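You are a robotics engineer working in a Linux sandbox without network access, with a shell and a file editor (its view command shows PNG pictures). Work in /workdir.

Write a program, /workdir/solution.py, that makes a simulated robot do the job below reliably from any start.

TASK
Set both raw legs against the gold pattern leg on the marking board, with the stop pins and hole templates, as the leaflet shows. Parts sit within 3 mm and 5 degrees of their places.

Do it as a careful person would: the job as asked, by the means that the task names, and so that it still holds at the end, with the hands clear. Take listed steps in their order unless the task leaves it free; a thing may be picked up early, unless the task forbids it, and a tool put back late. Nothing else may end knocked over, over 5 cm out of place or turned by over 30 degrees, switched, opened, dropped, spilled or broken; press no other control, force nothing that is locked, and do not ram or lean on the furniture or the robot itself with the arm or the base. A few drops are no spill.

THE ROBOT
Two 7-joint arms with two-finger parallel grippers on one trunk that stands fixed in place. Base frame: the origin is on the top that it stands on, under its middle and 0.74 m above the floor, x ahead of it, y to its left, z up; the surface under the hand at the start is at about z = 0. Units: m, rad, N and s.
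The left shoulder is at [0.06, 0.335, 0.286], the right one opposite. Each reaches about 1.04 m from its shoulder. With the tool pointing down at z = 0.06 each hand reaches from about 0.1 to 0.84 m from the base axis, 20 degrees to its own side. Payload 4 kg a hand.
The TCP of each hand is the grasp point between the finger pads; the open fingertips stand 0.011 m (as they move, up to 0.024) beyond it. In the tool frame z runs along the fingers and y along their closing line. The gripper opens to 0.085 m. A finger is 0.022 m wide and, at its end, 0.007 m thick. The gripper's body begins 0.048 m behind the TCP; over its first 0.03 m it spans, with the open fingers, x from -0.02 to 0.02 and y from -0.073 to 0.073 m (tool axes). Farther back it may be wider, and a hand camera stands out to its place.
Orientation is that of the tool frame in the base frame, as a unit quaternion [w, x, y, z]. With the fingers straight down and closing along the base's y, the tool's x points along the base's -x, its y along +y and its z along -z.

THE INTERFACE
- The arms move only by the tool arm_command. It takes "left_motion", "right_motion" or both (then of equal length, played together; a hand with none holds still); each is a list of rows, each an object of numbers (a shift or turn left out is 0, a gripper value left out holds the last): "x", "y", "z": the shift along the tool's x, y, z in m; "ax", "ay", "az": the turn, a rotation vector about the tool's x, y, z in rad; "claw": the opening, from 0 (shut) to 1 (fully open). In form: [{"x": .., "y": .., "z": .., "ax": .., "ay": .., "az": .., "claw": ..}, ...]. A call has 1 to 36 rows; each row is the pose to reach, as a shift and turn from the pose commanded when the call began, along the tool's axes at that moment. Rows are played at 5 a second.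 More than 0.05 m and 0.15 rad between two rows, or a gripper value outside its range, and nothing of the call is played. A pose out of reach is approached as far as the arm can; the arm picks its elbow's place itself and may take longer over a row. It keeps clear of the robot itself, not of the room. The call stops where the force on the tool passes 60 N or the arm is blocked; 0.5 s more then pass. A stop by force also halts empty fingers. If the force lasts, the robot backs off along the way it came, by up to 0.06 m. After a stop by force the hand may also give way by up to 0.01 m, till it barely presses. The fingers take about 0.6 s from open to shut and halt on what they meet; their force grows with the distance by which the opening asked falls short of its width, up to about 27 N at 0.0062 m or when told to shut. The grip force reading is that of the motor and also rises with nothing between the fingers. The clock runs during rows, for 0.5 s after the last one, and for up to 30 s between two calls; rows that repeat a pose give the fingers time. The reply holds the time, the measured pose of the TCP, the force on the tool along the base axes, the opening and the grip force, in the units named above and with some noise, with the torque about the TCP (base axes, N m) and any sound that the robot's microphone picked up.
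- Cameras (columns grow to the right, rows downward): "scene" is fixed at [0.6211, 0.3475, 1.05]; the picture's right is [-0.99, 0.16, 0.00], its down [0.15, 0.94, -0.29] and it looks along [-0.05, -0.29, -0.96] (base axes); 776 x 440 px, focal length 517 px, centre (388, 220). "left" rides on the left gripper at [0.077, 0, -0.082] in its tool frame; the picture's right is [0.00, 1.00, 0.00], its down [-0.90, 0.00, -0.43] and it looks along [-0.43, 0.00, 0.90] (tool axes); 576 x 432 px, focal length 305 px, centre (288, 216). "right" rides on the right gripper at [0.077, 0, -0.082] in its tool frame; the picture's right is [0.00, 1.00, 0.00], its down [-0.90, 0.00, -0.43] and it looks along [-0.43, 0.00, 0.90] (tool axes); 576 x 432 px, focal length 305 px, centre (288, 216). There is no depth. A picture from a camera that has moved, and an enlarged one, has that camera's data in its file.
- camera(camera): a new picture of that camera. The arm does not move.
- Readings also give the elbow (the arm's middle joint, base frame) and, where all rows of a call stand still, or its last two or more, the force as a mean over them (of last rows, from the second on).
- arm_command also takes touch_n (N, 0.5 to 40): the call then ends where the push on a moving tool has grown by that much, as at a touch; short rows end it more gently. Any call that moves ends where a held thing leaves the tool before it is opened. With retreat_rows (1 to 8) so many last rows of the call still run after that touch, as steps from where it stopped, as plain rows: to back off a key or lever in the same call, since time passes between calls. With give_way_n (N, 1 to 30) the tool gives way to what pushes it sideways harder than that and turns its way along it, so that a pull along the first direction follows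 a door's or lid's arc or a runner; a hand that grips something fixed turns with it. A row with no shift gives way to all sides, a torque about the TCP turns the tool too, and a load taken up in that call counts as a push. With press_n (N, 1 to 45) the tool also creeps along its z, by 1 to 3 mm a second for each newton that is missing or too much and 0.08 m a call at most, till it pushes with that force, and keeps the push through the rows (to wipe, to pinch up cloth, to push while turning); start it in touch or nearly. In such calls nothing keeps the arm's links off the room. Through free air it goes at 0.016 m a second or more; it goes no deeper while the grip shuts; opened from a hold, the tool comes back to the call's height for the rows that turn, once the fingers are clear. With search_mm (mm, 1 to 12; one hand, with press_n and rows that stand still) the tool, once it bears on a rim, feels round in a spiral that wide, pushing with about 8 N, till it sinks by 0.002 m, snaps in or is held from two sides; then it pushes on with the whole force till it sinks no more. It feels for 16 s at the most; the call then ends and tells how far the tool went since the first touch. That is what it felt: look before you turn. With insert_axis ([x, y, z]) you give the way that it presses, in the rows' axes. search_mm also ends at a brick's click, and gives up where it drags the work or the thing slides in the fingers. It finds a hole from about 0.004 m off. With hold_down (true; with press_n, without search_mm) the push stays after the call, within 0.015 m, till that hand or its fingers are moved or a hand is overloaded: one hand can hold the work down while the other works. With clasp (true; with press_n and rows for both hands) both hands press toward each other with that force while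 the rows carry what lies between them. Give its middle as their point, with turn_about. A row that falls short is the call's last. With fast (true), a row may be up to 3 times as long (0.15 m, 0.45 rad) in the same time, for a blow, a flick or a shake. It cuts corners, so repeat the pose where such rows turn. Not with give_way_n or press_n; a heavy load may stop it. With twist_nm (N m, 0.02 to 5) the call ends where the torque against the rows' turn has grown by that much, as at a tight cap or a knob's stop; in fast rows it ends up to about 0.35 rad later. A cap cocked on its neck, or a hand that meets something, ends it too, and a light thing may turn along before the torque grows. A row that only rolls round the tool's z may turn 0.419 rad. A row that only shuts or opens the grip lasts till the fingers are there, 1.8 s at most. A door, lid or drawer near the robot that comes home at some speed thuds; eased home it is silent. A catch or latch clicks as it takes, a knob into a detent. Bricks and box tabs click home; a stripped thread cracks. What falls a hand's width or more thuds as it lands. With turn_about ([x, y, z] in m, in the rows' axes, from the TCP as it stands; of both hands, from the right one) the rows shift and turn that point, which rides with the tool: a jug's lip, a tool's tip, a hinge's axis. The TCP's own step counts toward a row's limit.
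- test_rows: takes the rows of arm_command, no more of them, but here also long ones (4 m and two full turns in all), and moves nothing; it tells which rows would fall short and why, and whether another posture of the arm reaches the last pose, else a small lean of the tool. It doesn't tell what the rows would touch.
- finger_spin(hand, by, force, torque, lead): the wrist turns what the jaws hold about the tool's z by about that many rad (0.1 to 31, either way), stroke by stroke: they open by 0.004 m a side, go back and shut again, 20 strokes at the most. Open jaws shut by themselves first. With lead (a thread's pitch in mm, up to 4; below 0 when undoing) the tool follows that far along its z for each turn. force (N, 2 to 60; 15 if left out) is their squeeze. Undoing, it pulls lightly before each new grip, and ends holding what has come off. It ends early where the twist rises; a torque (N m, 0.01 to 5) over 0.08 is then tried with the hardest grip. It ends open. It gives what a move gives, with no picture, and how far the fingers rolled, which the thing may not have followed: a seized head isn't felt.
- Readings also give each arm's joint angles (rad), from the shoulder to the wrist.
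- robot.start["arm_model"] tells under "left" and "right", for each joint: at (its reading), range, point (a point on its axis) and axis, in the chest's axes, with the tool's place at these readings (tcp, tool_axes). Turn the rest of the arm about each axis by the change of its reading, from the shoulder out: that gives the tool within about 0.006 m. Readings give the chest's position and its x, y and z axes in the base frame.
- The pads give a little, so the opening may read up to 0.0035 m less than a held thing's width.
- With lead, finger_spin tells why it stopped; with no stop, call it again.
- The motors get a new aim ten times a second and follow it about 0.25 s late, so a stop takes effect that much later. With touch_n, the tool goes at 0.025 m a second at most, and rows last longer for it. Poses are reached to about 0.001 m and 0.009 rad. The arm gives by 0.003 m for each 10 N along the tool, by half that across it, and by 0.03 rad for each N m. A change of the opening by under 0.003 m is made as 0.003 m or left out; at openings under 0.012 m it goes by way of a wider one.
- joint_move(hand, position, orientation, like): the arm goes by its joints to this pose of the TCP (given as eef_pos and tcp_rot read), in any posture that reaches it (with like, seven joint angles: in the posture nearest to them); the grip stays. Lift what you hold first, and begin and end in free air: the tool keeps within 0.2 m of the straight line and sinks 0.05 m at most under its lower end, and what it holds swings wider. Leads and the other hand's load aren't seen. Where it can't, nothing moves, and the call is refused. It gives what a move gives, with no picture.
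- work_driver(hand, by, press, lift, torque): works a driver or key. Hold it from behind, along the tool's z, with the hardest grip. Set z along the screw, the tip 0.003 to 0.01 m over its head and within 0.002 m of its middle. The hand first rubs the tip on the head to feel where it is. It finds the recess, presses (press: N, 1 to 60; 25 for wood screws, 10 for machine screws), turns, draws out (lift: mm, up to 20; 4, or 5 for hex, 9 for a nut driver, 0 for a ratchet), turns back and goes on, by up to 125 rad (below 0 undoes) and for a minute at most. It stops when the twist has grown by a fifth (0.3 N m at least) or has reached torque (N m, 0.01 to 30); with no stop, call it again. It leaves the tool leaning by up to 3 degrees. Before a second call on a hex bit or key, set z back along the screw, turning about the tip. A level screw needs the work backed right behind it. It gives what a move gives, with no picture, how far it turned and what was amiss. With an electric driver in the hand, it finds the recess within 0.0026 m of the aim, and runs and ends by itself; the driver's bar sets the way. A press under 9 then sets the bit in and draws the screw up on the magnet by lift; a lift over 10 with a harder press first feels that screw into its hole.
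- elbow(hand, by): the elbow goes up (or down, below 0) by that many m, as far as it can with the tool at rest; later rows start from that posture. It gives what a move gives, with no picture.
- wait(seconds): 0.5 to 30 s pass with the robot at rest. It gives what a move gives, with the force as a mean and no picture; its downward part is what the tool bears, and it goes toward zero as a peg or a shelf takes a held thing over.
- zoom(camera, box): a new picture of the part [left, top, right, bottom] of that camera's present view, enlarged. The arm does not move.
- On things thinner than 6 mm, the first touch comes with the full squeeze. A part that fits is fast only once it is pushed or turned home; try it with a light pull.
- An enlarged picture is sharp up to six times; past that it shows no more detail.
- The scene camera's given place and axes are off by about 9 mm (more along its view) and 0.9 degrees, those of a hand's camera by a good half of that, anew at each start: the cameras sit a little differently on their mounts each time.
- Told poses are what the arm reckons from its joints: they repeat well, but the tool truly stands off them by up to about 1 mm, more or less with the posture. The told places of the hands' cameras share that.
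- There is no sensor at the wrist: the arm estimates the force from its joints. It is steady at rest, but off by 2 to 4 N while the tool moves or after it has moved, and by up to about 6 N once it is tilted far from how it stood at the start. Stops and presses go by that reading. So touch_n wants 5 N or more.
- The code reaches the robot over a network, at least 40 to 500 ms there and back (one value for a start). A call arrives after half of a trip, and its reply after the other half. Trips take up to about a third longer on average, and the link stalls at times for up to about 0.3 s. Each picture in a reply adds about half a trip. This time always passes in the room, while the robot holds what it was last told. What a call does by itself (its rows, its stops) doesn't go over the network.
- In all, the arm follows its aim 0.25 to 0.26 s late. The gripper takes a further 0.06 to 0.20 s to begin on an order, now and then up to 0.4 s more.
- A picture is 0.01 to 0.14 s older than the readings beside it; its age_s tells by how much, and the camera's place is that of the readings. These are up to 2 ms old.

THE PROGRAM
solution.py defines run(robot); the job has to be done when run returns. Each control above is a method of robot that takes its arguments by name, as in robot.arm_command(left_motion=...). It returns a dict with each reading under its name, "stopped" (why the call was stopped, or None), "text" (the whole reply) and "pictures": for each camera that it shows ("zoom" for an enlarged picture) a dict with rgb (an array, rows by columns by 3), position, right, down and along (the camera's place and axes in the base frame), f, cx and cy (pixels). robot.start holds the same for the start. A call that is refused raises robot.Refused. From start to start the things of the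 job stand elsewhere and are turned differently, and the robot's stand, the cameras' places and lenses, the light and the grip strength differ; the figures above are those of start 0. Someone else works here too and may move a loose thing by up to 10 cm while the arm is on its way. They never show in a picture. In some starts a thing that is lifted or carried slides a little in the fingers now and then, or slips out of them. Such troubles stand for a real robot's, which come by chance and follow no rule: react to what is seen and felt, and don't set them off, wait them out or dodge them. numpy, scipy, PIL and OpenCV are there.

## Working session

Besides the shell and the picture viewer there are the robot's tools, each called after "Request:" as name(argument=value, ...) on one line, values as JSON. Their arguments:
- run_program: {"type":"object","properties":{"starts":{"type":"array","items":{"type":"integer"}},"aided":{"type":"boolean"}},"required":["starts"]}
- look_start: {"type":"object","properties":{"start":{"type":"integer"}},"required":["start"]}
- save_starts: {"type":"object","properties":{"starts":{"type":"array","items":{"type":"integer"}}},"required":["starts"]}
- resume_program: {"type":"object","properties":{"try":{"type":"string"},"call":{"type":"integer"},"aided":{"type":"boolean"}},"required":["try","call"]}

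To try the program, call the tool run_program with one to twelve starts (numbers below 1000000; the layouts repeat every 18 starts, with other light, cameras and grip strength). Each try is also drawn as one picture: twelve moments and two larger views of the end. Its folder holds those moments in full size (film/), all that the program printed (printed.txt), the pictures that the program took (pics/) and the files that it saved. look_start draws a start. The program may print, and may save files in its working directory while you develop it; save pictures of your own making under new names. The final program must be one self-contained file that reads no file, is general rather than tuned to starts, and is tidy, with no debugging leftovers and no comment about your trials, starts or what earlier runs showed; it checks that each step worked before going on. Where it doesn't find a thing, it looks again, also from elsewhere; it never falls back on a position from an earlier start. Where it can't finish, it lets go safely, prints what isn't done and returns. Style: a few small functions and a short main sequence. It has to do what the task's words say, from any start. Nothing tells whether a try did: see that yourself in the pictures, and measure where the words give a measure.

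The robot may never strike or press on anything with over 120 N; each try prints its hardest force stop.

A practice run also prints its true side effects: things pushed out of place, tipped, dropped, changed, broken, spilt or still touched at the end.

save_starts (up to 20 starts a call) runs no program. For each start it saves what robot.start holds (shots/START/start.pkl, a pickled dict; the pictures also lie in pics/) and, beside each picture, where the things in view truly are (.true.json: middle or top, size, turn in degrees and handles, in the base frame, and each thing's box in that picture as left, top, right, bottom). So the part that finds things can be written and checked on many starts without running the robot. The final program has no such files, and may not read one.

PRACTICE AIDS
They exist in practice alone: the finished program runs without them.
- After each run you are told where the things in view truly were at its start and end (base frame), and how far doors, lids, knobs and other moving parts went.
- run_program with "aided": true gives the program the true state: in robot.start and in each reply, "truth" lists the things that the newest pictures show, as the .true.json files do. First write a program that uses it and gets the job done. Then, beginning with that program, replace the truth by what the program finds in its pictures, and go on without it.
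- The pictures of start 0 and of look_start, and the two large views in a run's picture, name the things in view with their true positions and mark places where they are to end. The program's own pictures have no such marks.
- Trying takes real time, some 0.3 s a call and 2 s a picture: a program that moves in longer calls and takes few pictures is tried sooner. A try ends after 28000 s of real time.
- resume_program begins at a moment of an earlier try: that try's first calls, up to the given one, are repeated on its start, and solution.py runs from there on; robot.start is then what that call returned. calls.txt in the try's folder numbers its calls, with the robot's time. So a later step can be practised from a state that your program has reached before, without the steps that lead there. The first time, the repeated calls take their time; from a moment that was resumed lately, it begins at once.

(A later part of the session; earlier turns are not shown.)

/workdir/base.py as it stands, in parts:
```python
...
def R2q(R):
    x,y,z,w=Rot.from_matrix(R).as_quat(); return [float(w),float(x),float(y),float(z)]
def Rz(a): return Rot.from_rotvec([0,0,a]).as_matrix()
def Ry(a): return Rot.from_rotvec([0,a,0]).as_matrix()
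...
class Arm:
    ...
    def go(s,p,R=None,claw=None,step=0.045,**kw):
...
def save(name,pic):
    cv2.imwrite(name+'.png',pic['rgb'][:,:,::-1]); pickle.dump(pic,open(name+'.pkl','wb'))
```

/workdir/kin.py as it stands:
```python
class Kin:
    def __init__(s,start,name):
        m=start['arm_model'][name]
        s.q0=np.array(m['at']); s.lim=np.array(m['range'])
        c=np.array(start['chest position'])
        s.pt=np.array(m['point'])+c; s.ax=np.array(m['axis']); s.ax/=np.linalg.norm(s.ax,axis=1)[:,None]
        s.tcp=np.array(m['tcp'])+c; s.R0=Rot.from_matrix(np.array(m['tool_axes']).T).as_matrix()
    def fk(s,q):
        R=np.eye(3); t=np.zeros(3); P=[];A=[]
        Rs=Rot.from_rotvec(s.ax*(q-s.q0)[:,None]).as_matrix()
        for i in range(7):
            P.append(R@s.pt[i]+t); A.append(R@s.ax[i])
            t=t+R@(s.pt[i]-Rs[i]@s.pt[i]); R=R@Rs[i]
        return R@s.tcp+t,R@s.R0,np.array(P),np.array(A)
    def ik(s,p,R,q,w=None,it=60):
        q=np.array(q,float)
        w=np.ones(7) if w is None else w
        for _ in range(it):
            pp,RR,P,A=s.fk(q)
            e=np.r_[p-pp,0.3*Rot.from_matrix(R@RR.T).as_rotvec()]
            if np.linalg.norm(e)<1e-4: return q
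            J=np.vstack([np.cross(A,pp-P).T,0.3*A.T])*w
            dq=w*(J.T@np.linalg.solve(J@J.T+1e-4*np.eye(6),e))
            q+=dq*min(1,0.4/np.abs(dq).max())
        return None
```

```bash
cd /workdir; python3 - <<'E'
import pickle,json
for s in (0,18,36,5,23,7,25,9,27,10,1000):
    d=pickle.load(open(f'shots/{s}/start.pkl','rb'))
    p=d['pictures']['scene']
    print(s,p['position'],p['f'],d['left_eef_pos'],d['right_eef_pos'],[t['centre'][:2] for t in json.load(open(f'shots/{s}/pics/000_scene.true.json'))['things']][:4])
import numpy as np
p=pickle.load(open('runs/003_start7/z5.pkl','rb'))
for u,v in [(177,85),(519,37),(579,377),(220,431),(340,118),(254,229),(476,299)]:
    r=p['along']+p['right']*(u-p['cx'])/p['f']+p['down']*(v-p['cy'])/p['f']
    print((p['position']+r*(0.012-p['position'][2])/r[2]).round(4))
E
cat base.py kin.py > solution.py; cat >> solution.py <<'E'
CAMP=np.array([0.077,0,-0.082]); CAMA=np.array([-0.431,0,0.902])
OUT=np.diag([1.,-1,-1])
def proj(pic,X):
    d=np.array(X)-pic['position']; return np.array([pic['cx']+pic['f']*(d@pic['right'])/(d@pic['along']),pic['cy']+pic['f']*(d@pic['down'])/(d@pic['along'])])
def run(robot):
    arms={n:Arm(robot,n) for n in ('left','right')}; kins={n:Kin(robot.start,n) for n in arms}
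    def jm(n,p,R):
        best=None; sg=1 if n=='right' else -1
        a=np.arctan2(p[1]+0.33*sg,p[0]-0.06)*sg
        for j7 in (-2,0,2):
            q=kins[n].ik(p,R,[a,.4,0,1.6,0,1.1,j7],w=np.array([1,1,.4,1,1,1,1]))
            if q is not None and (q>kins[n].lim[:,0]).all() and (q<kins[n].lim[:,1]).all():
                if best is None or abs(q[2])<abs(best[2]): best=q
        if best is None: print('no ik',p); return False
        try: r=robot.joint_move(hand=n,position=[float(v) for v in p],orientation=R2q(R),like=[float(v) for v in best])
        except robot.Refused as e: print('refused',e); return False
        print(r['time'],np.round(best,2),r[n+'_joint angles'],r['stopped'],np.round(np.array(r[n+'_eef_pos'])-p,4))
        arms[n].p=np.array(p); arms[n].R=R
        return True
    def view(n,tag,T,dist,yaw,tilt,size,more=()):
        R=Rz(yaw)@Ry(tilt)@OUT
        p=np.array(T)-R@(CAMP+dist*(Ry(0.1)@CAMA))
        if not jm(n,p+[0,0,max(0,0.3-p[2])],R): return
        if p[2]<0.3: arms[n].go(p,R)
        pic=robot.camera(camera=n)['pictures'][n]; save(tag,pic)
        for i,(X,sz) in enumerate([(T,size)]+list(more)):
            u,v=proj(pic,X); h=max(36,sz/2*pic['f']/np.linalg.norm(np.array(X)-pic['position'])); w=h*4/3
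            try: save(f'{tag}_z{i}',robot.zoom(camera=n,box=[int(max(0,u-w)),int(max(0,v-h)),int(min(576,u+w)),int(min(432,v+h))])['pictures']['zoom'])
            except robot.Refused as e: print(e)
        if p[2]<0.3: arms[n].go(p+[0,0,0.3-p[2]],R)
    jm('left',np.array([0.35,0.5,0.35]),OUT)
    B=np.array([0.31,-0.035,0.012])
    quad=[(B+[dx,dy,0],0.15) for dx in (-.06,.06) for dy in (-.06,.06)]
    view('right','b0',B,0.36,0,0,0.3,quad)
    view('right','b1',B,0.36,1.57,0,0.3,quad)
    view('right','b2',B,0.36,-1.57,0.2,0.3,quad)
    view('right','b3',B,0.36,0.3,-0.44,0.3,quad)
    view('right','b4',B,0.36,-2.2,0.2,0.3,quad)
    G=np.array([0.434,-0.224,0.02])
    view('right','g0',G,0.36,0,-0.44,0.2)
    view('right','g1',G,0.36,1.57,0.2,0.2)
    view('right','g2',G,0.36,-1.57,0.2,0.2)
    T=np.array([0.304,-0.445,0.011])
    view('right','t0',T,0.2,-0.42,-0.44,0.05)
    view('right','t1',T,0.2,-0.42,0.75,0.05)
    view('right','t2',T,0.2,-0.42-1.57,0.6,0.05)
    P=np.array([0.25,-0.189,0.028])
    view('right','p0',P,0.22,1.2,0.6,0.07)
    view('right','p1',P,0.22,0,0.5,0.07,[([0.23,-0.28,0.011],0.1)])
    jm('right',np.array([0.4,-0.5,0.35]),OUT)
    Lg=np.array([0.397,0.175,0.02])
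    view('left','l0',Lg,0.36,0,-0.44,0.2)
    view('left','l1',Lg,0.36,1.57,0.1,0.2)
    view('left','l2',Lg,0.36,-1.57,0.1,0.2)
    view('left','f0',[0.56,-0.13,0.08],0.3,np.pi-0.3,0.3,0.1,[([0.56,-0.08,0.08],0.1),([0.56,0.02,0.08],0.1),([0.56,0.12,0.08],0.1),([0.56,-0.19,0.07],0.12)])
E
```

```text
0 [0.6211 0.3475 1.05  ] 517.0 [0.4356, 0.1482, 0.2688] [0.4277, -0.1696, 0.2495] [[0.347, -0.12], [0.805, -0.06], [0.444, 0.151], [0.368, 0.289]]
18 [0.4391 0.2269 1.061 ] 411.2 [0.4929, 0.2292, 0.2955] [0.4273, -0.1702, 0.3381] [[0.347, -0.12], [0.805, -0.06], [0.444, 0.151], [0.368, 0.289]]
36 [0.7061 0.2035 1.0703] 419.7 [0.4095, 0.2088, 0.3148] [0.4283, -0.1666, 0.2555] [[0.347, -0.12], [0.805, -0.06], [0.444, 0.151], [0.368, 0.289]]
5 [0.2028 0.19   1.0356] 337.5 [0.4227, 0.1811, 0.2673] [0.4736, -0.2666, 0.2545] [[0.278, -0.124], [0.76, 0.017], [0.468, 0.156], [0.118, -0.045]]
23 [0.3038 0.392  1.3984] 604.4 [0.4411, 0.1303, 0.3241] [0.4285, -0.1671, 0.3335] [[0.278, -0.124], [0.76, 0.017], [0.468, 0.156], [0.118, -0.045]]
7 [ 0.0607 -0.0088  1.1217] 604.4 [0.5399, 0.0612, 0.2843] [0.4833, -0.5439, 0.2975] [[0.434, -0.224], [0.397, 0.175], [0.25, -0.189], [0.139, -0.434]]
25 [-0.0346 -0.6035  0.8203] 396.5 [0.5416, 0.0428, 0.2997] [0.4184, -0.3473, 0.3099] [[0.434, -0.224], [0.397, 0.175], [0.139, -0.434], [0.4, 0.337]]
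9 [-0.0474 -0.2414  1.0426] 401.0 [0.448, 0.1035, 0.2994] [0.3672, -0.2764, 0.349] [[0.445, -0.246], [0.303, 0.221], [0.166, -0.187], [0.286, -0.358]]
27 [-0.0758  0.0283  1.433 ] 604.4 [0.369, 0.0756, 0.3287] [0.4517, -0.3017, 0.2943] [[0.445, -0.246], [0.303, 0.221], [0.166, -0.187], [0.286, -0.358]]
10 [ 0.1158 -0.112   1.0363] 454.0 [0.5194, 0.2694, 0.3004] [0.4381, -0.1394, 0.3041] [[0.461, -0.115], [0.447, 0.359], [0.231, -0.095], [0.397, -0.242]]
1000 [0.0578 0.0432 1.0454] 492.5 [0.4296, 0.1648, 0.3095] [0.4422, -0.1271, 0.3024] [[0.461, -0.115], [0.447, 0.359], [0.231, -0.095], [0.397, -0.242]]
[0.4233 0.0915 0.012 ]
[ 0.4228 -0.1502  0.012 ]
[ 0.1809 -0.1504  0.012 ]
[0.1807 0.0915 0.012 ]
[ 0.3828 -0.0176  0.012 ]
[0.3135 0.0516 0.012 ]
[ 0.2432 -0.0907  0.012 ]
```

Request:
run_program(starts=[7])

```text
start 7: the program ran to its end; ended at 149 s after 112 calls; force stops 0; side effects: none; picture: runs/005_start7/film.png
truly, at the start (base frame, m): gold pattern leg middle [0.434, -0.224, 0.089], turned 14.0 degrees; raw leg middle [0.397, 0.175, 0.089], turned -163.0 degrees; stop pin middle [0.25, -0.189, 0.028], turned 111.0 degrees; hole template middle [0.139, -0.434, 0.011], turned 23.0 degrees; raw leg middle [0.4, 0.337, 0.089], turned 89.0 degrees; stop pin middle [0.154, -0.279, 0.028], turned -127.0 degrees; hole template middle [0.304, -0.445, 0.011], turned -24.0 degrees; leaflet middle [0.61, -0.033, 0.133], turned -90.0 degrees
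truly, at the end (base frame, m): gold pattern leg middle [0.434, -0.224, 0.089], turned 14.0 degrees; raw leg middle [0.397, 0.175, 0.089], turned -163.0 degrees; stop pin middle [0.25, -0.189, 0.028], turned 111.0 degrees; hole template middle [0.139, -0.434, 0.011], turned 23.0 degrees; raw leg middle [0.4, 0.337, 0.089], turned 89.0 degrees; stop pin middle [0.154, -0.279, 0.028], turned -127.0 degrees; hole template middle [0.304, -0.445, 0.011], turned -24.0 degrees; leaflet middle [0.61, -0.033, 0.133], turned -90.0 degrees; pin block middle [0.23, -0.28, 0.011], turned -90.0 degrees
.3 [-0.56  0.06 -0.03  1.66  0.    1.42  0.53] [-0.438, 0.058, 0.101, 1.66, -0.003, 1.424, 0.543] None [ 0.     -0.0003  0.    ]
11.8 [ 0.81  0.27  0.04  1.56 -0.01  1.31 -0.77] [0.785, 0.274, 0.005, 1.559, -0.003, 1.311, -0.782] None [-0.0005 -0.0001  0.0003]
19.5 [ 0.91  0.29 -0.03  1.54  0.01  1.31  0.63] [0.887, 0.288, -0.066, 1.541, 0.023, 1.314, 0.609] None [-0.0003  0.0001 -0.0005]
30.8 [ 0.51 -0.03  0.01  1.93 -0.19  1.15 -2.  ] [0.648, -0.033, 0.14, 1.937, -0.185, 1.143, -2.011] None [-0.0006 -0.0005  0.0002]
37.1 [ 1.31 -0.11 -0.01  2.09  0.45  0.97 -1.24] [1.297, -0.106, -0.024, 2.084, 0.456, 0.976, -1.244] None [ 0.0003 -0.     -0.0002]
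45.9 [ 0.84 -0.16  0.03  2.05 -0.02  1.06 -3.01] [0.852, -0.166, 0.033, 2.053, -0.021, 1.054, -3.012] None [-0.0002 -0.0005  0.0001]
56.7 [ 0.52 -0.21 -0.02  2.16  0.29  0.83 -0.7 ] [0.548, -0.213, 0.003, 2.168, 0.307, 0.826, -0.721] None [-0.0004  0.0003 -0.0002]
64.5 [ 0.57  0.37 -0.05  1.44  0.18  1.45  0.91] [0.578, 0.368, -0.045, 1.443, 0.18, 1.447, 0.913] None [-0.0002  0.0001 -0.0002]
74.1 [-0.16  0.19 -0.03  1.69 -0.2   1.29 -1.38] [-0.147, 0.188, -0.007, 1.693, -0.206, 1.297, -1.372] None [-0.0005 -0.0006  0.0002]
81.4 [-0.48 -0.56  0.01  2.33 -0.03  0.93  0.08] [-0.473, -0.562, 0.012, 2.33, -0.026, 0.934, 0.073] None [-0.0003  0.0001  0.0004]
88.4 [-0.43  0.63  0.    1.26  0.01  2.    0.01] [-0.426, 0.63, 0.014, 1.26, 0.005, 2.0, 0.021] None [-0.0001 -0.0005  0.0003]
95.3 [-1.16  0.18 -0.03  1.86 -0.44  1.52 -0.74] [-1.154, 0.185, -0.019, 1.864, -0.44, 1.518, -0.742] None [-0.0004  0.0003 -0.0005]
105.2 [ 0.91  0.41 -0.02  1.53  0.16  1.77  0.26] [0.902, 0.414, -0.026, 1.534, 0.166, 1.773, 0.251] None [-0.0001  0.0003  0.0001]
111.1 [ 0.36  0.31  0.03  1.64 -0.17  1.67 -0.31] [0.361, 0.309, 0.035, 1.637, -0.168, 1.672, -0.3] None [ 0.0004 -0.0005 -0.0001]
117.8 [-0.49  0.16 -0.03  1.54  0.    1.44  0.46] [-0.468, 0.164, 0.002, 1.538, -0.002, 1.44, 0.468] None [-0.0004 -0.0003 -0.0002]
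123.1 [ 0.8  -0.2  -0.03  2.16  0.4   0.92 -1.03] [0.723, -0.197, -0.099, 2.154, 0.386, 0.918, -1.023] None [-0.0001 -0.0002 -0.0001]
128.1 [ 0.14  0.1  -0.02  1.78 -0.1   1.24 -1.69] [0.166, 0.103, 0.009, 1.78, -0.103, 1.248, -1.693] None [ 0.0002 -0.0004 -0.0004]
138.7 [ 0.61  0.29 -0.05  1.54  0.1   1.37  0.89] [0.586, 0.29, -0.082, 1.545, 0.106, 1.368, 0.88] None [ 0.0003 -0.      0.0001]
146.3 [ 0.87  0.54 -0.03  1.19  0.19  1.16  2.5 ] [0.829, 0.548, -0.099, 1.185, 0.237, 1.171, 2.47] None [-0.0001 -0.0005  0.0002]
```

```bash
cd /workdir; cat > mont.py <<'E'
import sys,cv2,numpy as np
def mont(out,files,cols,scale=1.0):
    a=[cv2.imread(f) if isinstance(f,str) else f for f in files]
    h=max(i.shape[0] for i in a); w=max(i.shape[1] for i in a)
    a=[cv2.copyMakeBorder(i,0,h-i.shape[0],0,w-i.shape[1],0) for i in a]
    while len(a)%cols: a.append(a[0]*0)
    m=np.vstack([np.hstack(a[i:i+cols]) for i in range(0,len(a),cols)])
    if scale!=1: m=cv2.resize(m,None,fx=scale,fy=scale,interpolation=cv2.INTER_AREA)
    cv2.imwrite(out,m)
if __name__=='__main__': mont(sys.argv[1],sys.argv[4:],int(sys.argv[2]),float(sys.argv[3]))
E
cd runs/005_start7; python3 ../../mont.py ../../v/a.png 3 1 t0_z0.png t1_z0.png t2_z0.png p0_z0.png p1_z0.png p1_z1.png;  python3 ../../mont.py ../../v/b.png 3 1 f0_z0.png f0_z1.png f0_z4.png b1_z1.png b1_z4.png b1.png
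```

```text
(no output)
```

View /workdir/v/a.png

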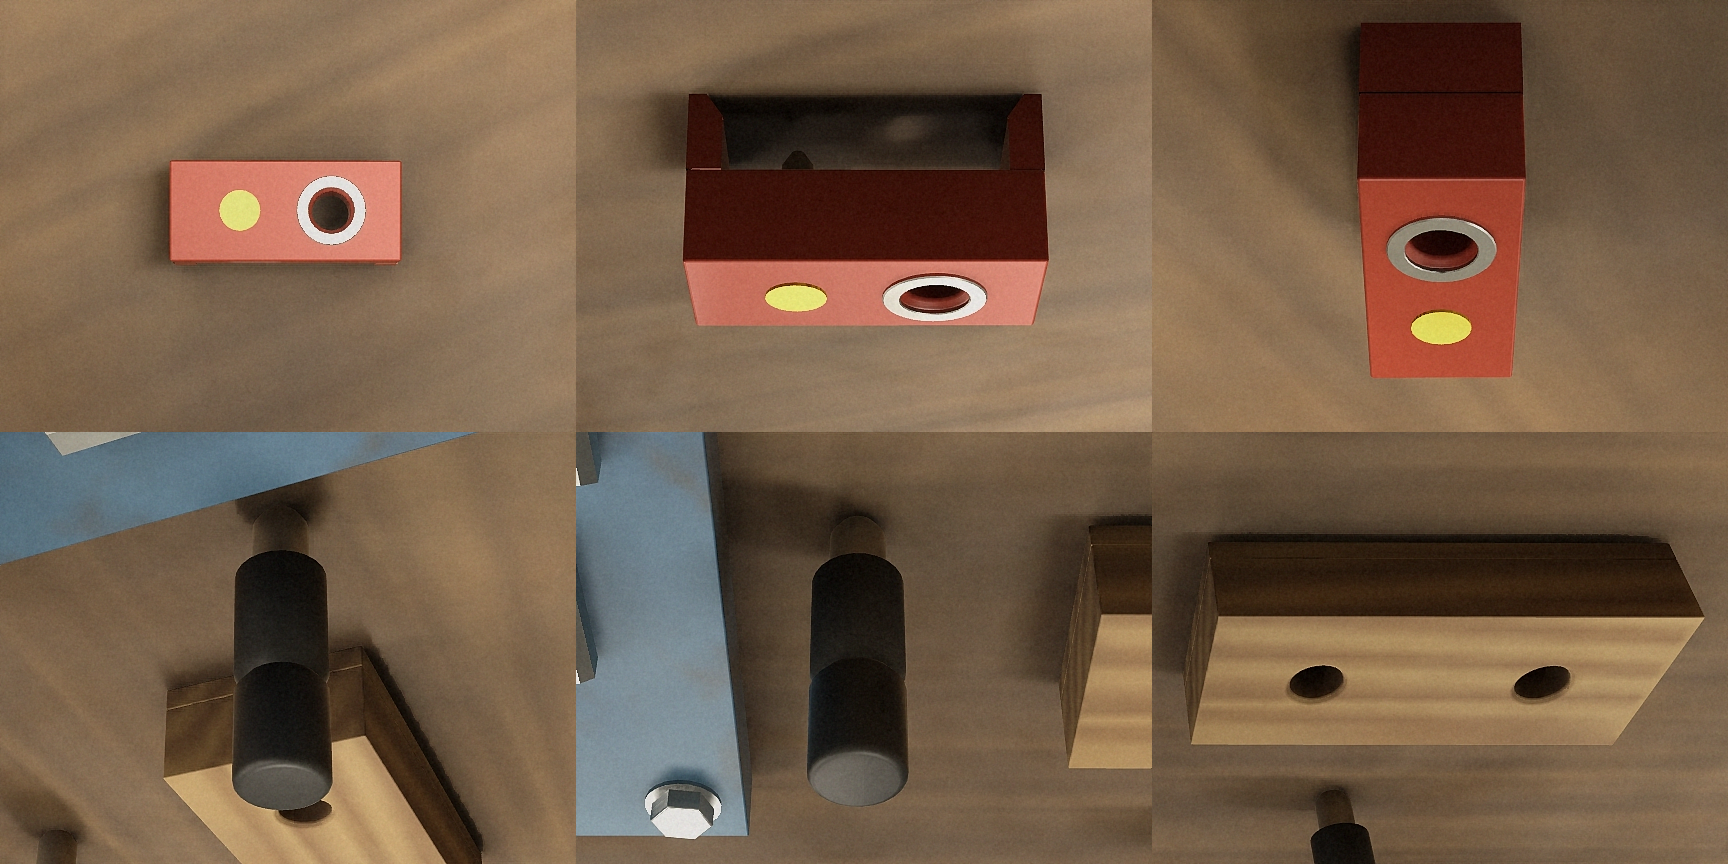

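View /workdir/v/b.png

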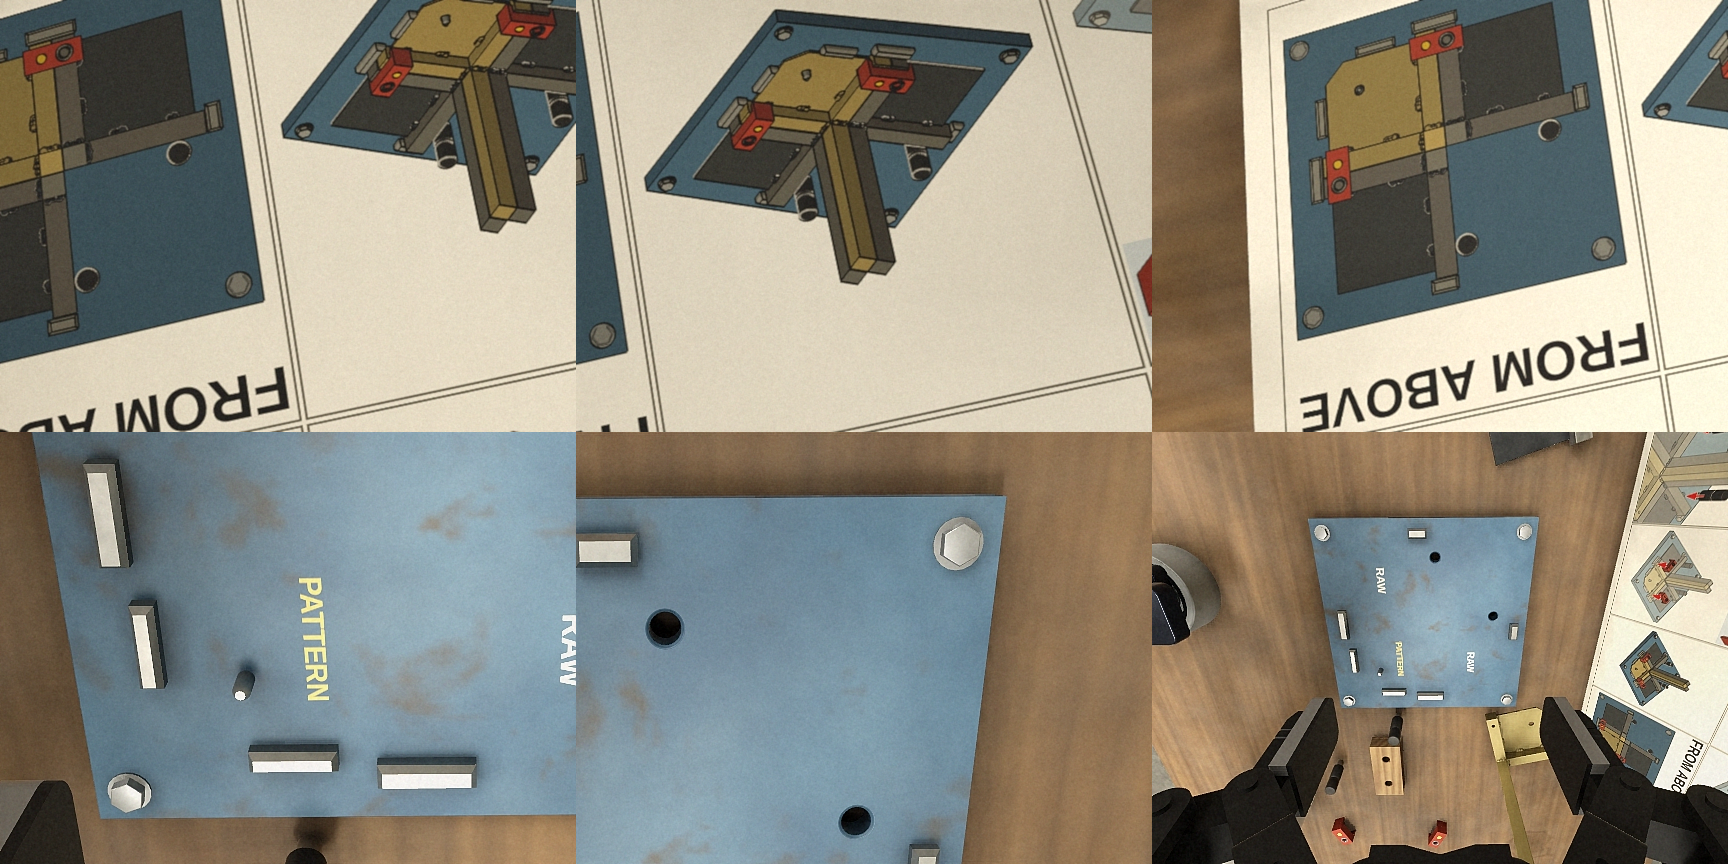

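```bash
cd /workdir; cat > meas.py <<'E'
import numpy as np,cv2,pickle,glob
from scipy.optimize import least_squares
from scipy.spatial.transform import Rotation as Rot
np.set_printoptions(precision=4,suppress=True,linewidth=160)
def load(f): return pickle.load(open(f,'rb'))
def cam(p,he):
    R=np.array([p['right'],p['down'],p['along']]).T
    R=Rot.from_matrix(R).as_matrix()
    return p['position']+R@he[:3],R@Rot.from_rotvec(he[3:]).as_matrix()
def proj(p,he,X,c0=0.5):
    c,R=cam(p,he); d=(X-c)@R
    return d[...,:2]/d[...,2:]*p['f']+[p['cx']-c0,p['cy']-c0]
def Rz(a): return Rot.from_rotvec([0,0,a]).as_matrix()
def find(img,a,b,r,sign=0):
    t=b-a; n=np.c_[-t[:,1],t[:,0]]/np.linalg.norm(t,axis=1)[:,None]
    off=np.arange(-r-1,r+1.01,0.5); K=np.linspace(0,1,9)
    P=a[:,None,None]+t[:,None,None]*K[None,:,None,None]+n[:,None,None]*off[None,None,:,None]
    ok=((P>1)&(P<np.array(img.shape[1::-1])-2)).all((1,2,3))
    v=cv2.remap(img,P.reshape(len(a),-1,2).astype('f4'),None,cv2.INTER_LINEAR).reshape(len(a),len(K),len(off),-1).mean(1)
    g=v[:,2:]-v[:,:-2]; g=np.linalg.norm(g,axis=2) if sign==0 else sign*g[...,0]
    off=off[1:-1]; k=np.argmax(g[:,1:-1],1)+1; i=np.arange(len(a))
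    d=0.5*(g[i,k-1]-g[i,k+1])/np.minimum(g[i,k-1]-2*g[i,k]+g[i,k+1],-1e-6)
    return (a+b)/2+n*(off[k]+0.5*np.clip(d,-1,1))[:,None],n,ok,g[i,k]
def ortho(p,he,T,R,half,res):
    g=np.arange(-half,half,res); X=T+g[None,:,None]*R[:,0]+g[:,None,None]*R[:,1]
    return cv2.remap(p['rgb'][:,:,::-1],proj(p,he,X).astype('f4'),None,cv2.INTER_CUBIC)
if __name__=='__main__':
    pics=[load(f) for f in sorted(glob.glob('runs/005_start7/b?_z[1-4].pkl'))]
    x=np.r_[np.zeros(6),0.302,-0.0294,0,0.12,0.12,0.014,0]
    def edges(x,c):
        hx,hy,z,z0=x[9:13]; C=np.array([[hx,hy],[-hx,hy],[-hx,-hy],[hx,-hy]]); A=[];B=[]
        for i in range(4):
            a,b=C[i],C[(i+1)%4]; m=(a+b)/2
            zz=z0 if (c[:2]-x[6:8]-m)@m>0 else z
            for f in np.arange(0.05,0.9,0.1):
                A.append(np.r_[a+(b-a)*f,zz]);B.append(np.r_[a+(b-a)*(f+.1),zz])
        T=np.r_[x[6:8],0]; return np.array(A)@Rz(x[8]).T+T,np.array(B)@Rz(x[8]).T+T
    for r in (40,15,6,3,3):
        obs=[]
        for p in pics:
            im=cv2.GaussianBlur(p['rgb'].astype('f4'),(0,0),1); ch=(im[...,2]-im[...,0])
            A,B=edges(x,p['position']); m,n,ok,g=find(ch,proj(p,x[:6],A),proj(p,x[:6],B),r,-1)
            obs.append((m,n,ok&(g>4)))
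        def res(x):
            o=[]
            for p,(m,n,ok) in zip(pics,obs):
                A,B=edges(x,p['position']); o.append((((proj(p,x[:6],(A+B)/2)-m)*n).sum(1))[ok])
            return np.r_[np.concatenate(o),x[12]*1e4]
        s=least_squares(res,x,loss='cauchy',f_scale=r/6,x_scale=1e-3); x=s.x
        print(r,len(s.fun),np.median(abs(s.fun)),x*1000)
    np.save('x7.npy',x)
E
python3 meas.py
```

```text
40 132 0.3396742207064951 [ -0.2588   5.7304 -69.9611  -3.681    4.329    8.1846 291.9962 -46.8291  -4.2555 139.0038 138.9661  18.2712   0.0186]
15 172 0.43860351631036243 [ -1.1214   7.1338 -69.2076  -0.6783   5.7577   9.8006 291.984  -46.5869  -5.691  139.016  139.228   17.5999   0.0241]
6 173 0.26423018220611105 [ -1.5293   8.7943 -67.2139   3.3138   8.0086   1.175  292.2496 -46.9      2.9272 138.7504 138.8582  16.9771   0.0019]
3 174 0.2818211466074235 [ -1.5293   8.7943 -67.2139   3.3138   8.0086   1.175  292.2496 -46.9      2.9272 138.7504 138.8582  16.9771   0.0019]
3 174 0.2818211466074235 [ -1.5293   8.7943 -67.2139   3.3138   8.0086   1.175  292.2496 -46.9      2.9272 138.7504 138.8582  16.9771   0.0019]
```

```bash
cd /workdir; sed -i "s#pics=\[load(f) for f in sorted(glob.glob('runs/005_start7/b?_z\[1-4\].pkl'))\]#pics=[load(f) for f in sorted(glob.glob('runs/005_start7/b?_z[0-4].pkl')+glob.glob('runs/005_start7/[gp]?.pkl')+glob.glob('runs/005_start7/[gp]?_z0.pkl'))]#; s#for r in (40,15,6,3,3):#for r in (40,25,15,6,3,3):#; s#return np.r_\[np.concatenate(o),x\[12\]\*1e4\]#return np.r_[np.concatenate(o),x[12]*1e4]#" meas.py; sed -i 's#s=least_squares(res,x,loss=.cauchy.,f_scale=r/6,x_scale=1e-3); x=s.x#s=least_squares(lambda y:np.r_[res(y),np.tile((y[9:11]-0.12)*(3e3 if r>10 else 0),100)],x,loss="cauchy",f_scale=r/6,x_scale=1e-3); x=s.x; s.fun=s.fun[:-200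]#' meas.py; python3 meas.py
```

```text
40 372 0.44720342008751546 [  0.8413   1.1956  -9.9986   0.2012   2.7639   1.1922 294.5009 -45.2401   2.1284 119.9533 119.9495  16.2806   0.0975]
25 447 0.4554712702016161 [  1.9718   1.9375  -9.8264   2.0699  -0.3848   2.8549 294.5219 -45.2214  -1.2854 119.9698 119.906   16.145    0.137 ]
15 459 0.38014084779583684 [  1.2017   2.3855  -9.8886   3.0199   1.5113   2.9848 294.5163 -45.2859  -0.7044 119.9777 119.932   16.2118   0.1074]
6 466 0.2783706868613194 [  0.2775   2.1531  -8.6543   2.2281   3.835    3.2324 294.5564 -45.3993  -0.268  119.3954 119.3622  16.7884   0.0084]
3 469 0.21950862478256777 [  0.0482   2.4066  -9.1846   2.7019   4.439    3.1766 294.5358 -45.4417  -0.1059 119.6148 119.56    16.7827   0.0034]
3 469 0.21383102444616384 [  0.0704   2.4836  -9.2689   2.8578   4.426    2.9147 294.5332 -45.4502   0.1158 119.6442 119.5867  16.7876   0.0042]
```

```bash
cd /workdir; cat > o1.py <<'E'
from meas import *
from mont import mont
x=np.load('x7.npy'); he=x[:6]; C=np.r_[x[6:8],0]; R=Rz(x[8])
def tile(f,c,z,half=0.02,res=0.0001,he=he,C=C,R=R,step=0.005):
    p=load(f); im=ortho(p,he,C+R@np.r_[c,z],R@np.diag([1,-1,-1]),half,res).copy()
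    im=(255*(im/255.)**0.7).astype('u1')
    for k in np.arange(np.ceil((c[0]-half)/step),(c[0]+half)/step):
        u=int(round((k*step-c[0]+half)/res)); im[:,u%im.shape[1]]=0.75*im[:,u%im.shape[1]]+[0,60,0]; cv2.putText(im,f'{k*step*1000:.0f}',(u+2,10),0,.35,(0,0,255))
    for k in np.arange(np.ceil((c[1]-half)/step),(c[1]+half)/step):
        v=int(round((c[1]+half-k*step)/res)); im[v%im.shape[0]]=0.75*im[v%im.shape[0]]+[0,60,0]; cv2.putText(im,f'{k*step*1000:.0f}',(2,v-2),0,.35,(0,0,255))
    return im
if __name__=='__main__':
    D='runs/005_start7/'
    mont('v/a.png',[tile(D+'b3_z1.pkl',[-.06,-.06],0.016,0.06,0.00015,step=0.01),tile(D+'b3_z4.pkl',[.06,.06],0.016,0.06,0.00015,step=0.01)],2)
E
python3 o1.py
```

```text
(no output)
```

View /workdir/v/a.png

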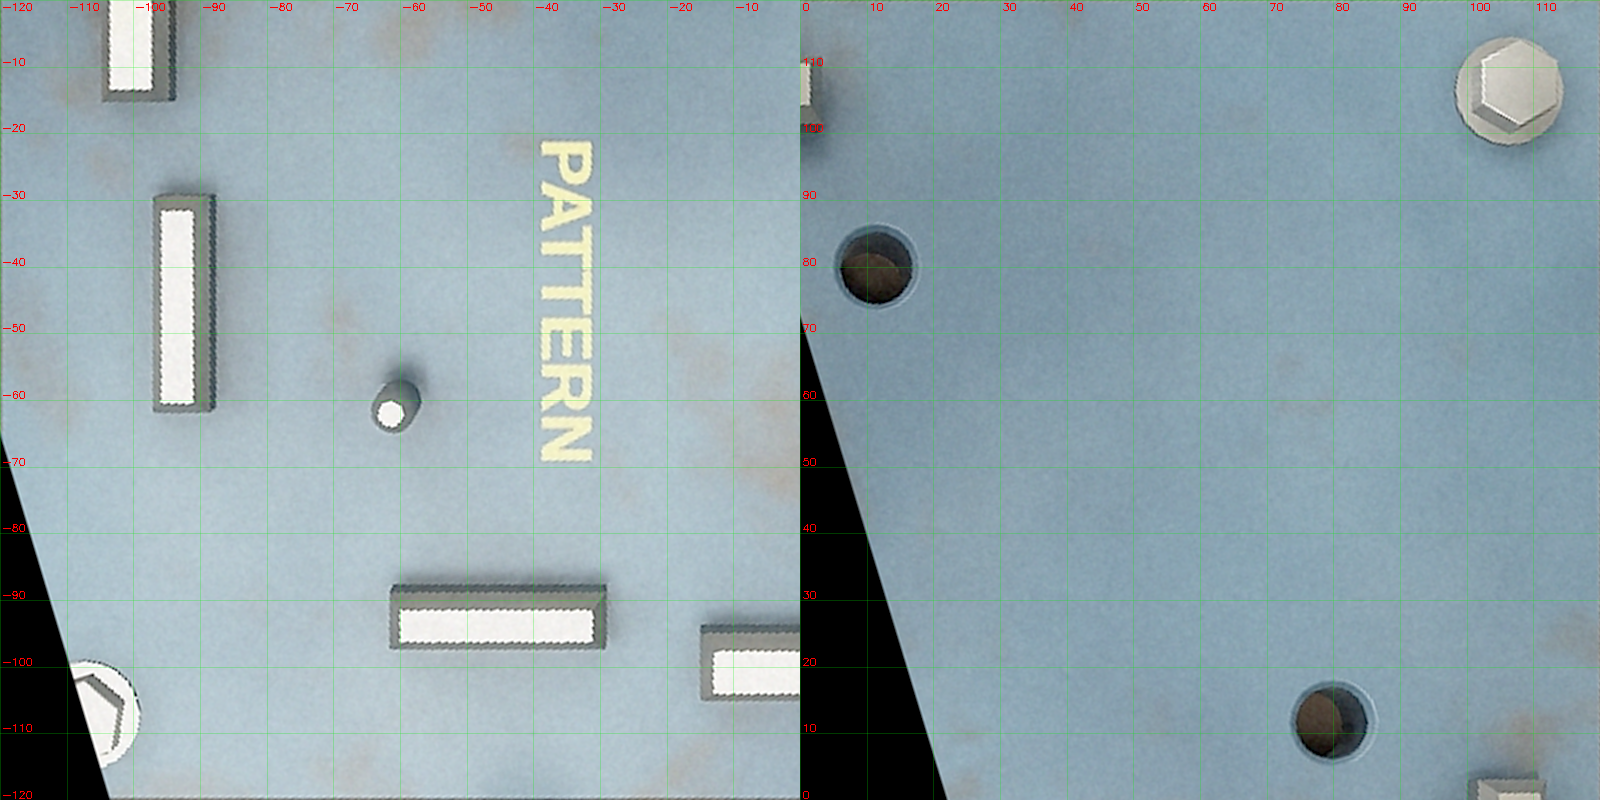

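```bash
cd /workdir; cat > o2.py <<'E'
from o1 import *
D='runs/005_start7/'
G=np.array([0.434,-0.224,0]); RG=Rz(np.radians(14))
kw=dict(C=G,R=RG,step=0.01)
Lg=np.array([0.397,0.175,0]); RL=Rz(np.radians(-163))
mont('v/a.png',[tile(D+f+'_z0.pkl',[0,0],0.018,0.06,0.0002,**kw) for f in('g0','g1','g2')]+[tile(D+f+'_z0.pkl',[0,0],0.018,0.06,0.0002,he=np.zeros(6),C=Lg,R=RL,step=0.01) for f in('l0','l1','l2')],3)
E
python3 o2.py
```

```text
(no output)
```

View /workdir/v/a.png

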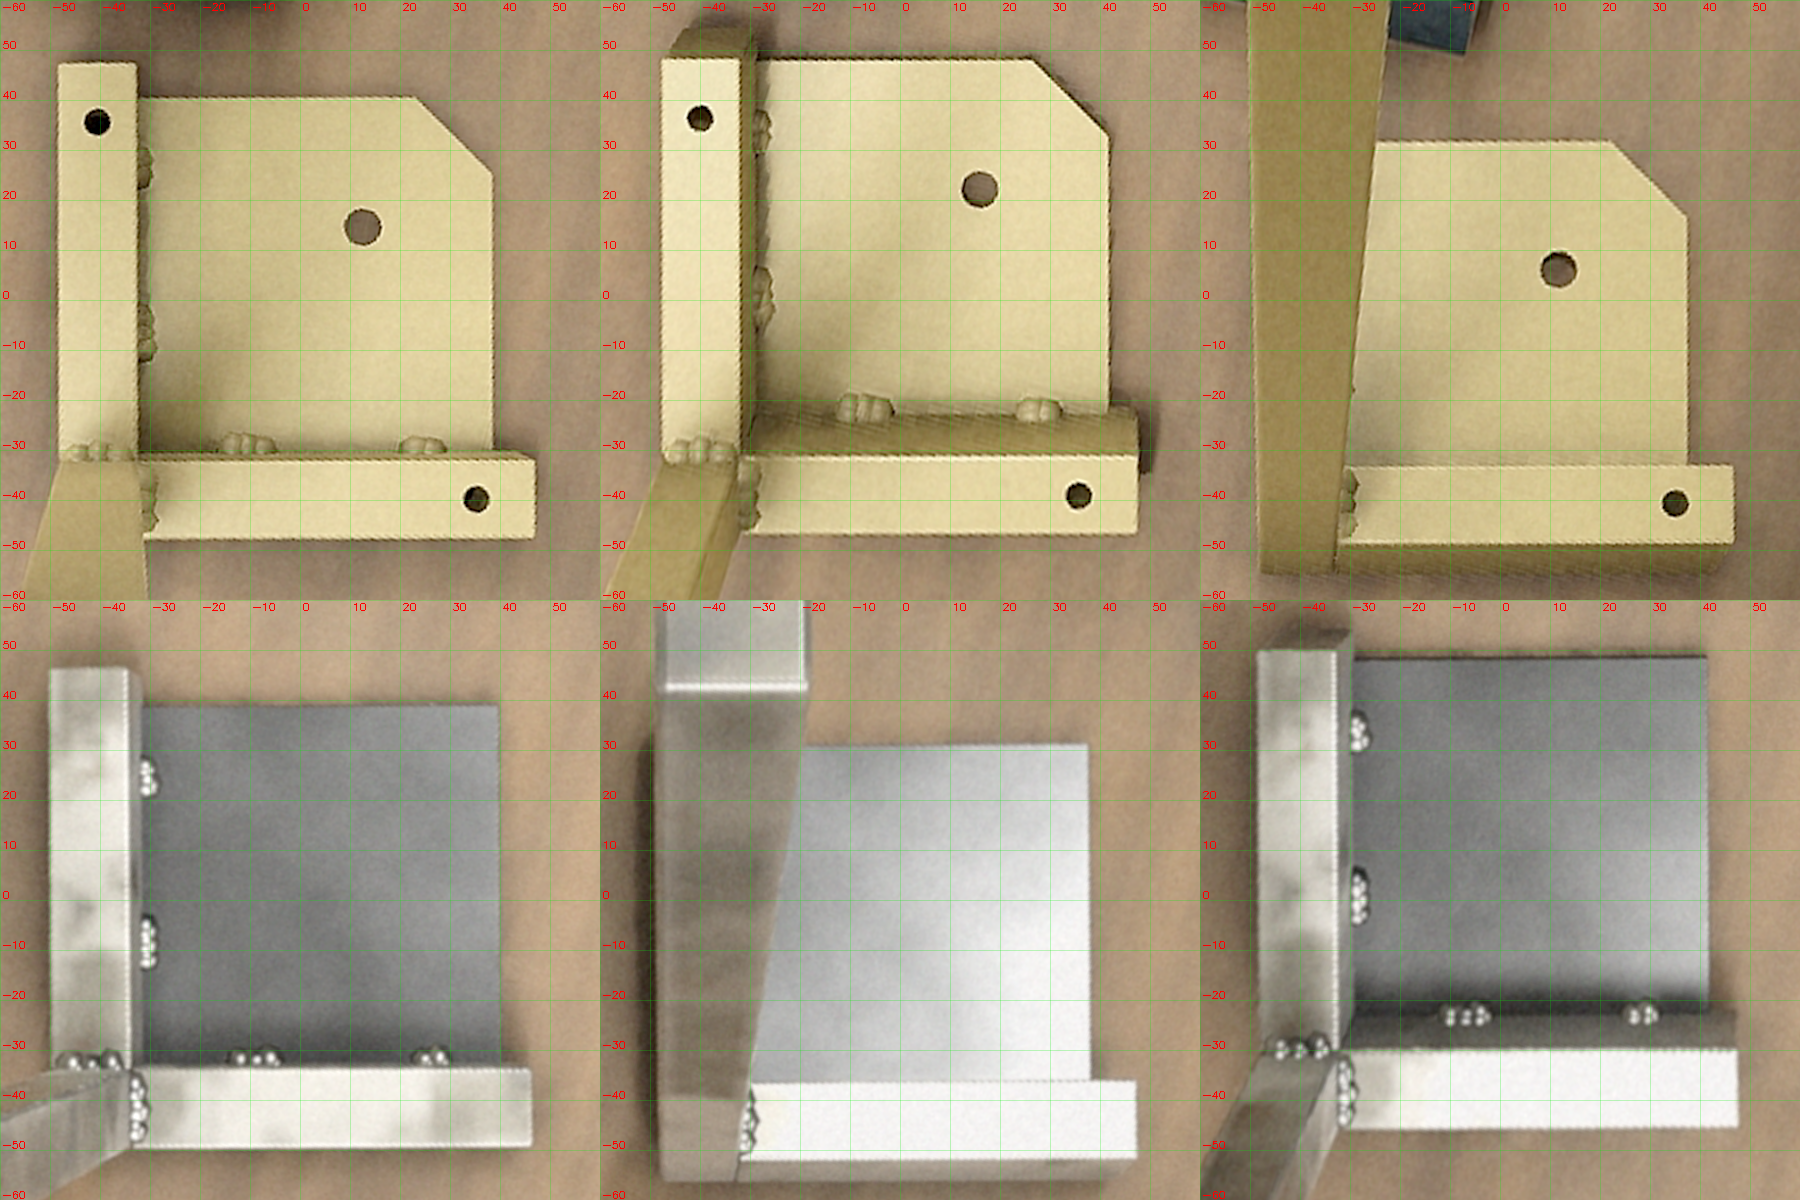

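```bash
cd /workdir
cat > o3.py <<'E'
from o1 import *
D='runs/005_start7/'
T=np.array([0.304,-0.445,0]); RT=Rz(np.radians(-24))
def side(f,C,R,half,res=0.0001):
    return tile(D+f,[0,0.012 if half<0.03 else 0.028],0,half,res,C=C,R=R)
ex,ey,ez=RT.T
a=tile(D+'t0_z0.pkl',[0,0],0.022,0.027,0.0001,C=T,R=RT)
b=side('t1_z0.pkl',T+ex*0.009,np.c_[ey,ez,ex],0.027)
P=np.array([0.25,-0.189,0]); 
ims=[a,b]
for f in('p0_z0.pkl','p1_z0.pkl'):
    c=load(D+f)['position']-P; c[2]=0; c/=np.linalg.norm(c)
    ims.append(tile(D+f,[0,0.028],0,0.04,0.00014,C=P,R=np.c_[np.cross(ez,c),ez,c]))
ims.append(tile(D+'p1_z1.pkl',[0,0],0.022,0.055,0.0002,C=np.array([.23,-.28,0]),R=np.eye(3),step=0.01))
ims.append(tile(D+'t2_z0.pkl',[0,0],0.022,0.027,0.0001,C=T,R=RT))
mont('v/a.png',ims,3)
E
python3 o3.py
```

```text
(no output)
```

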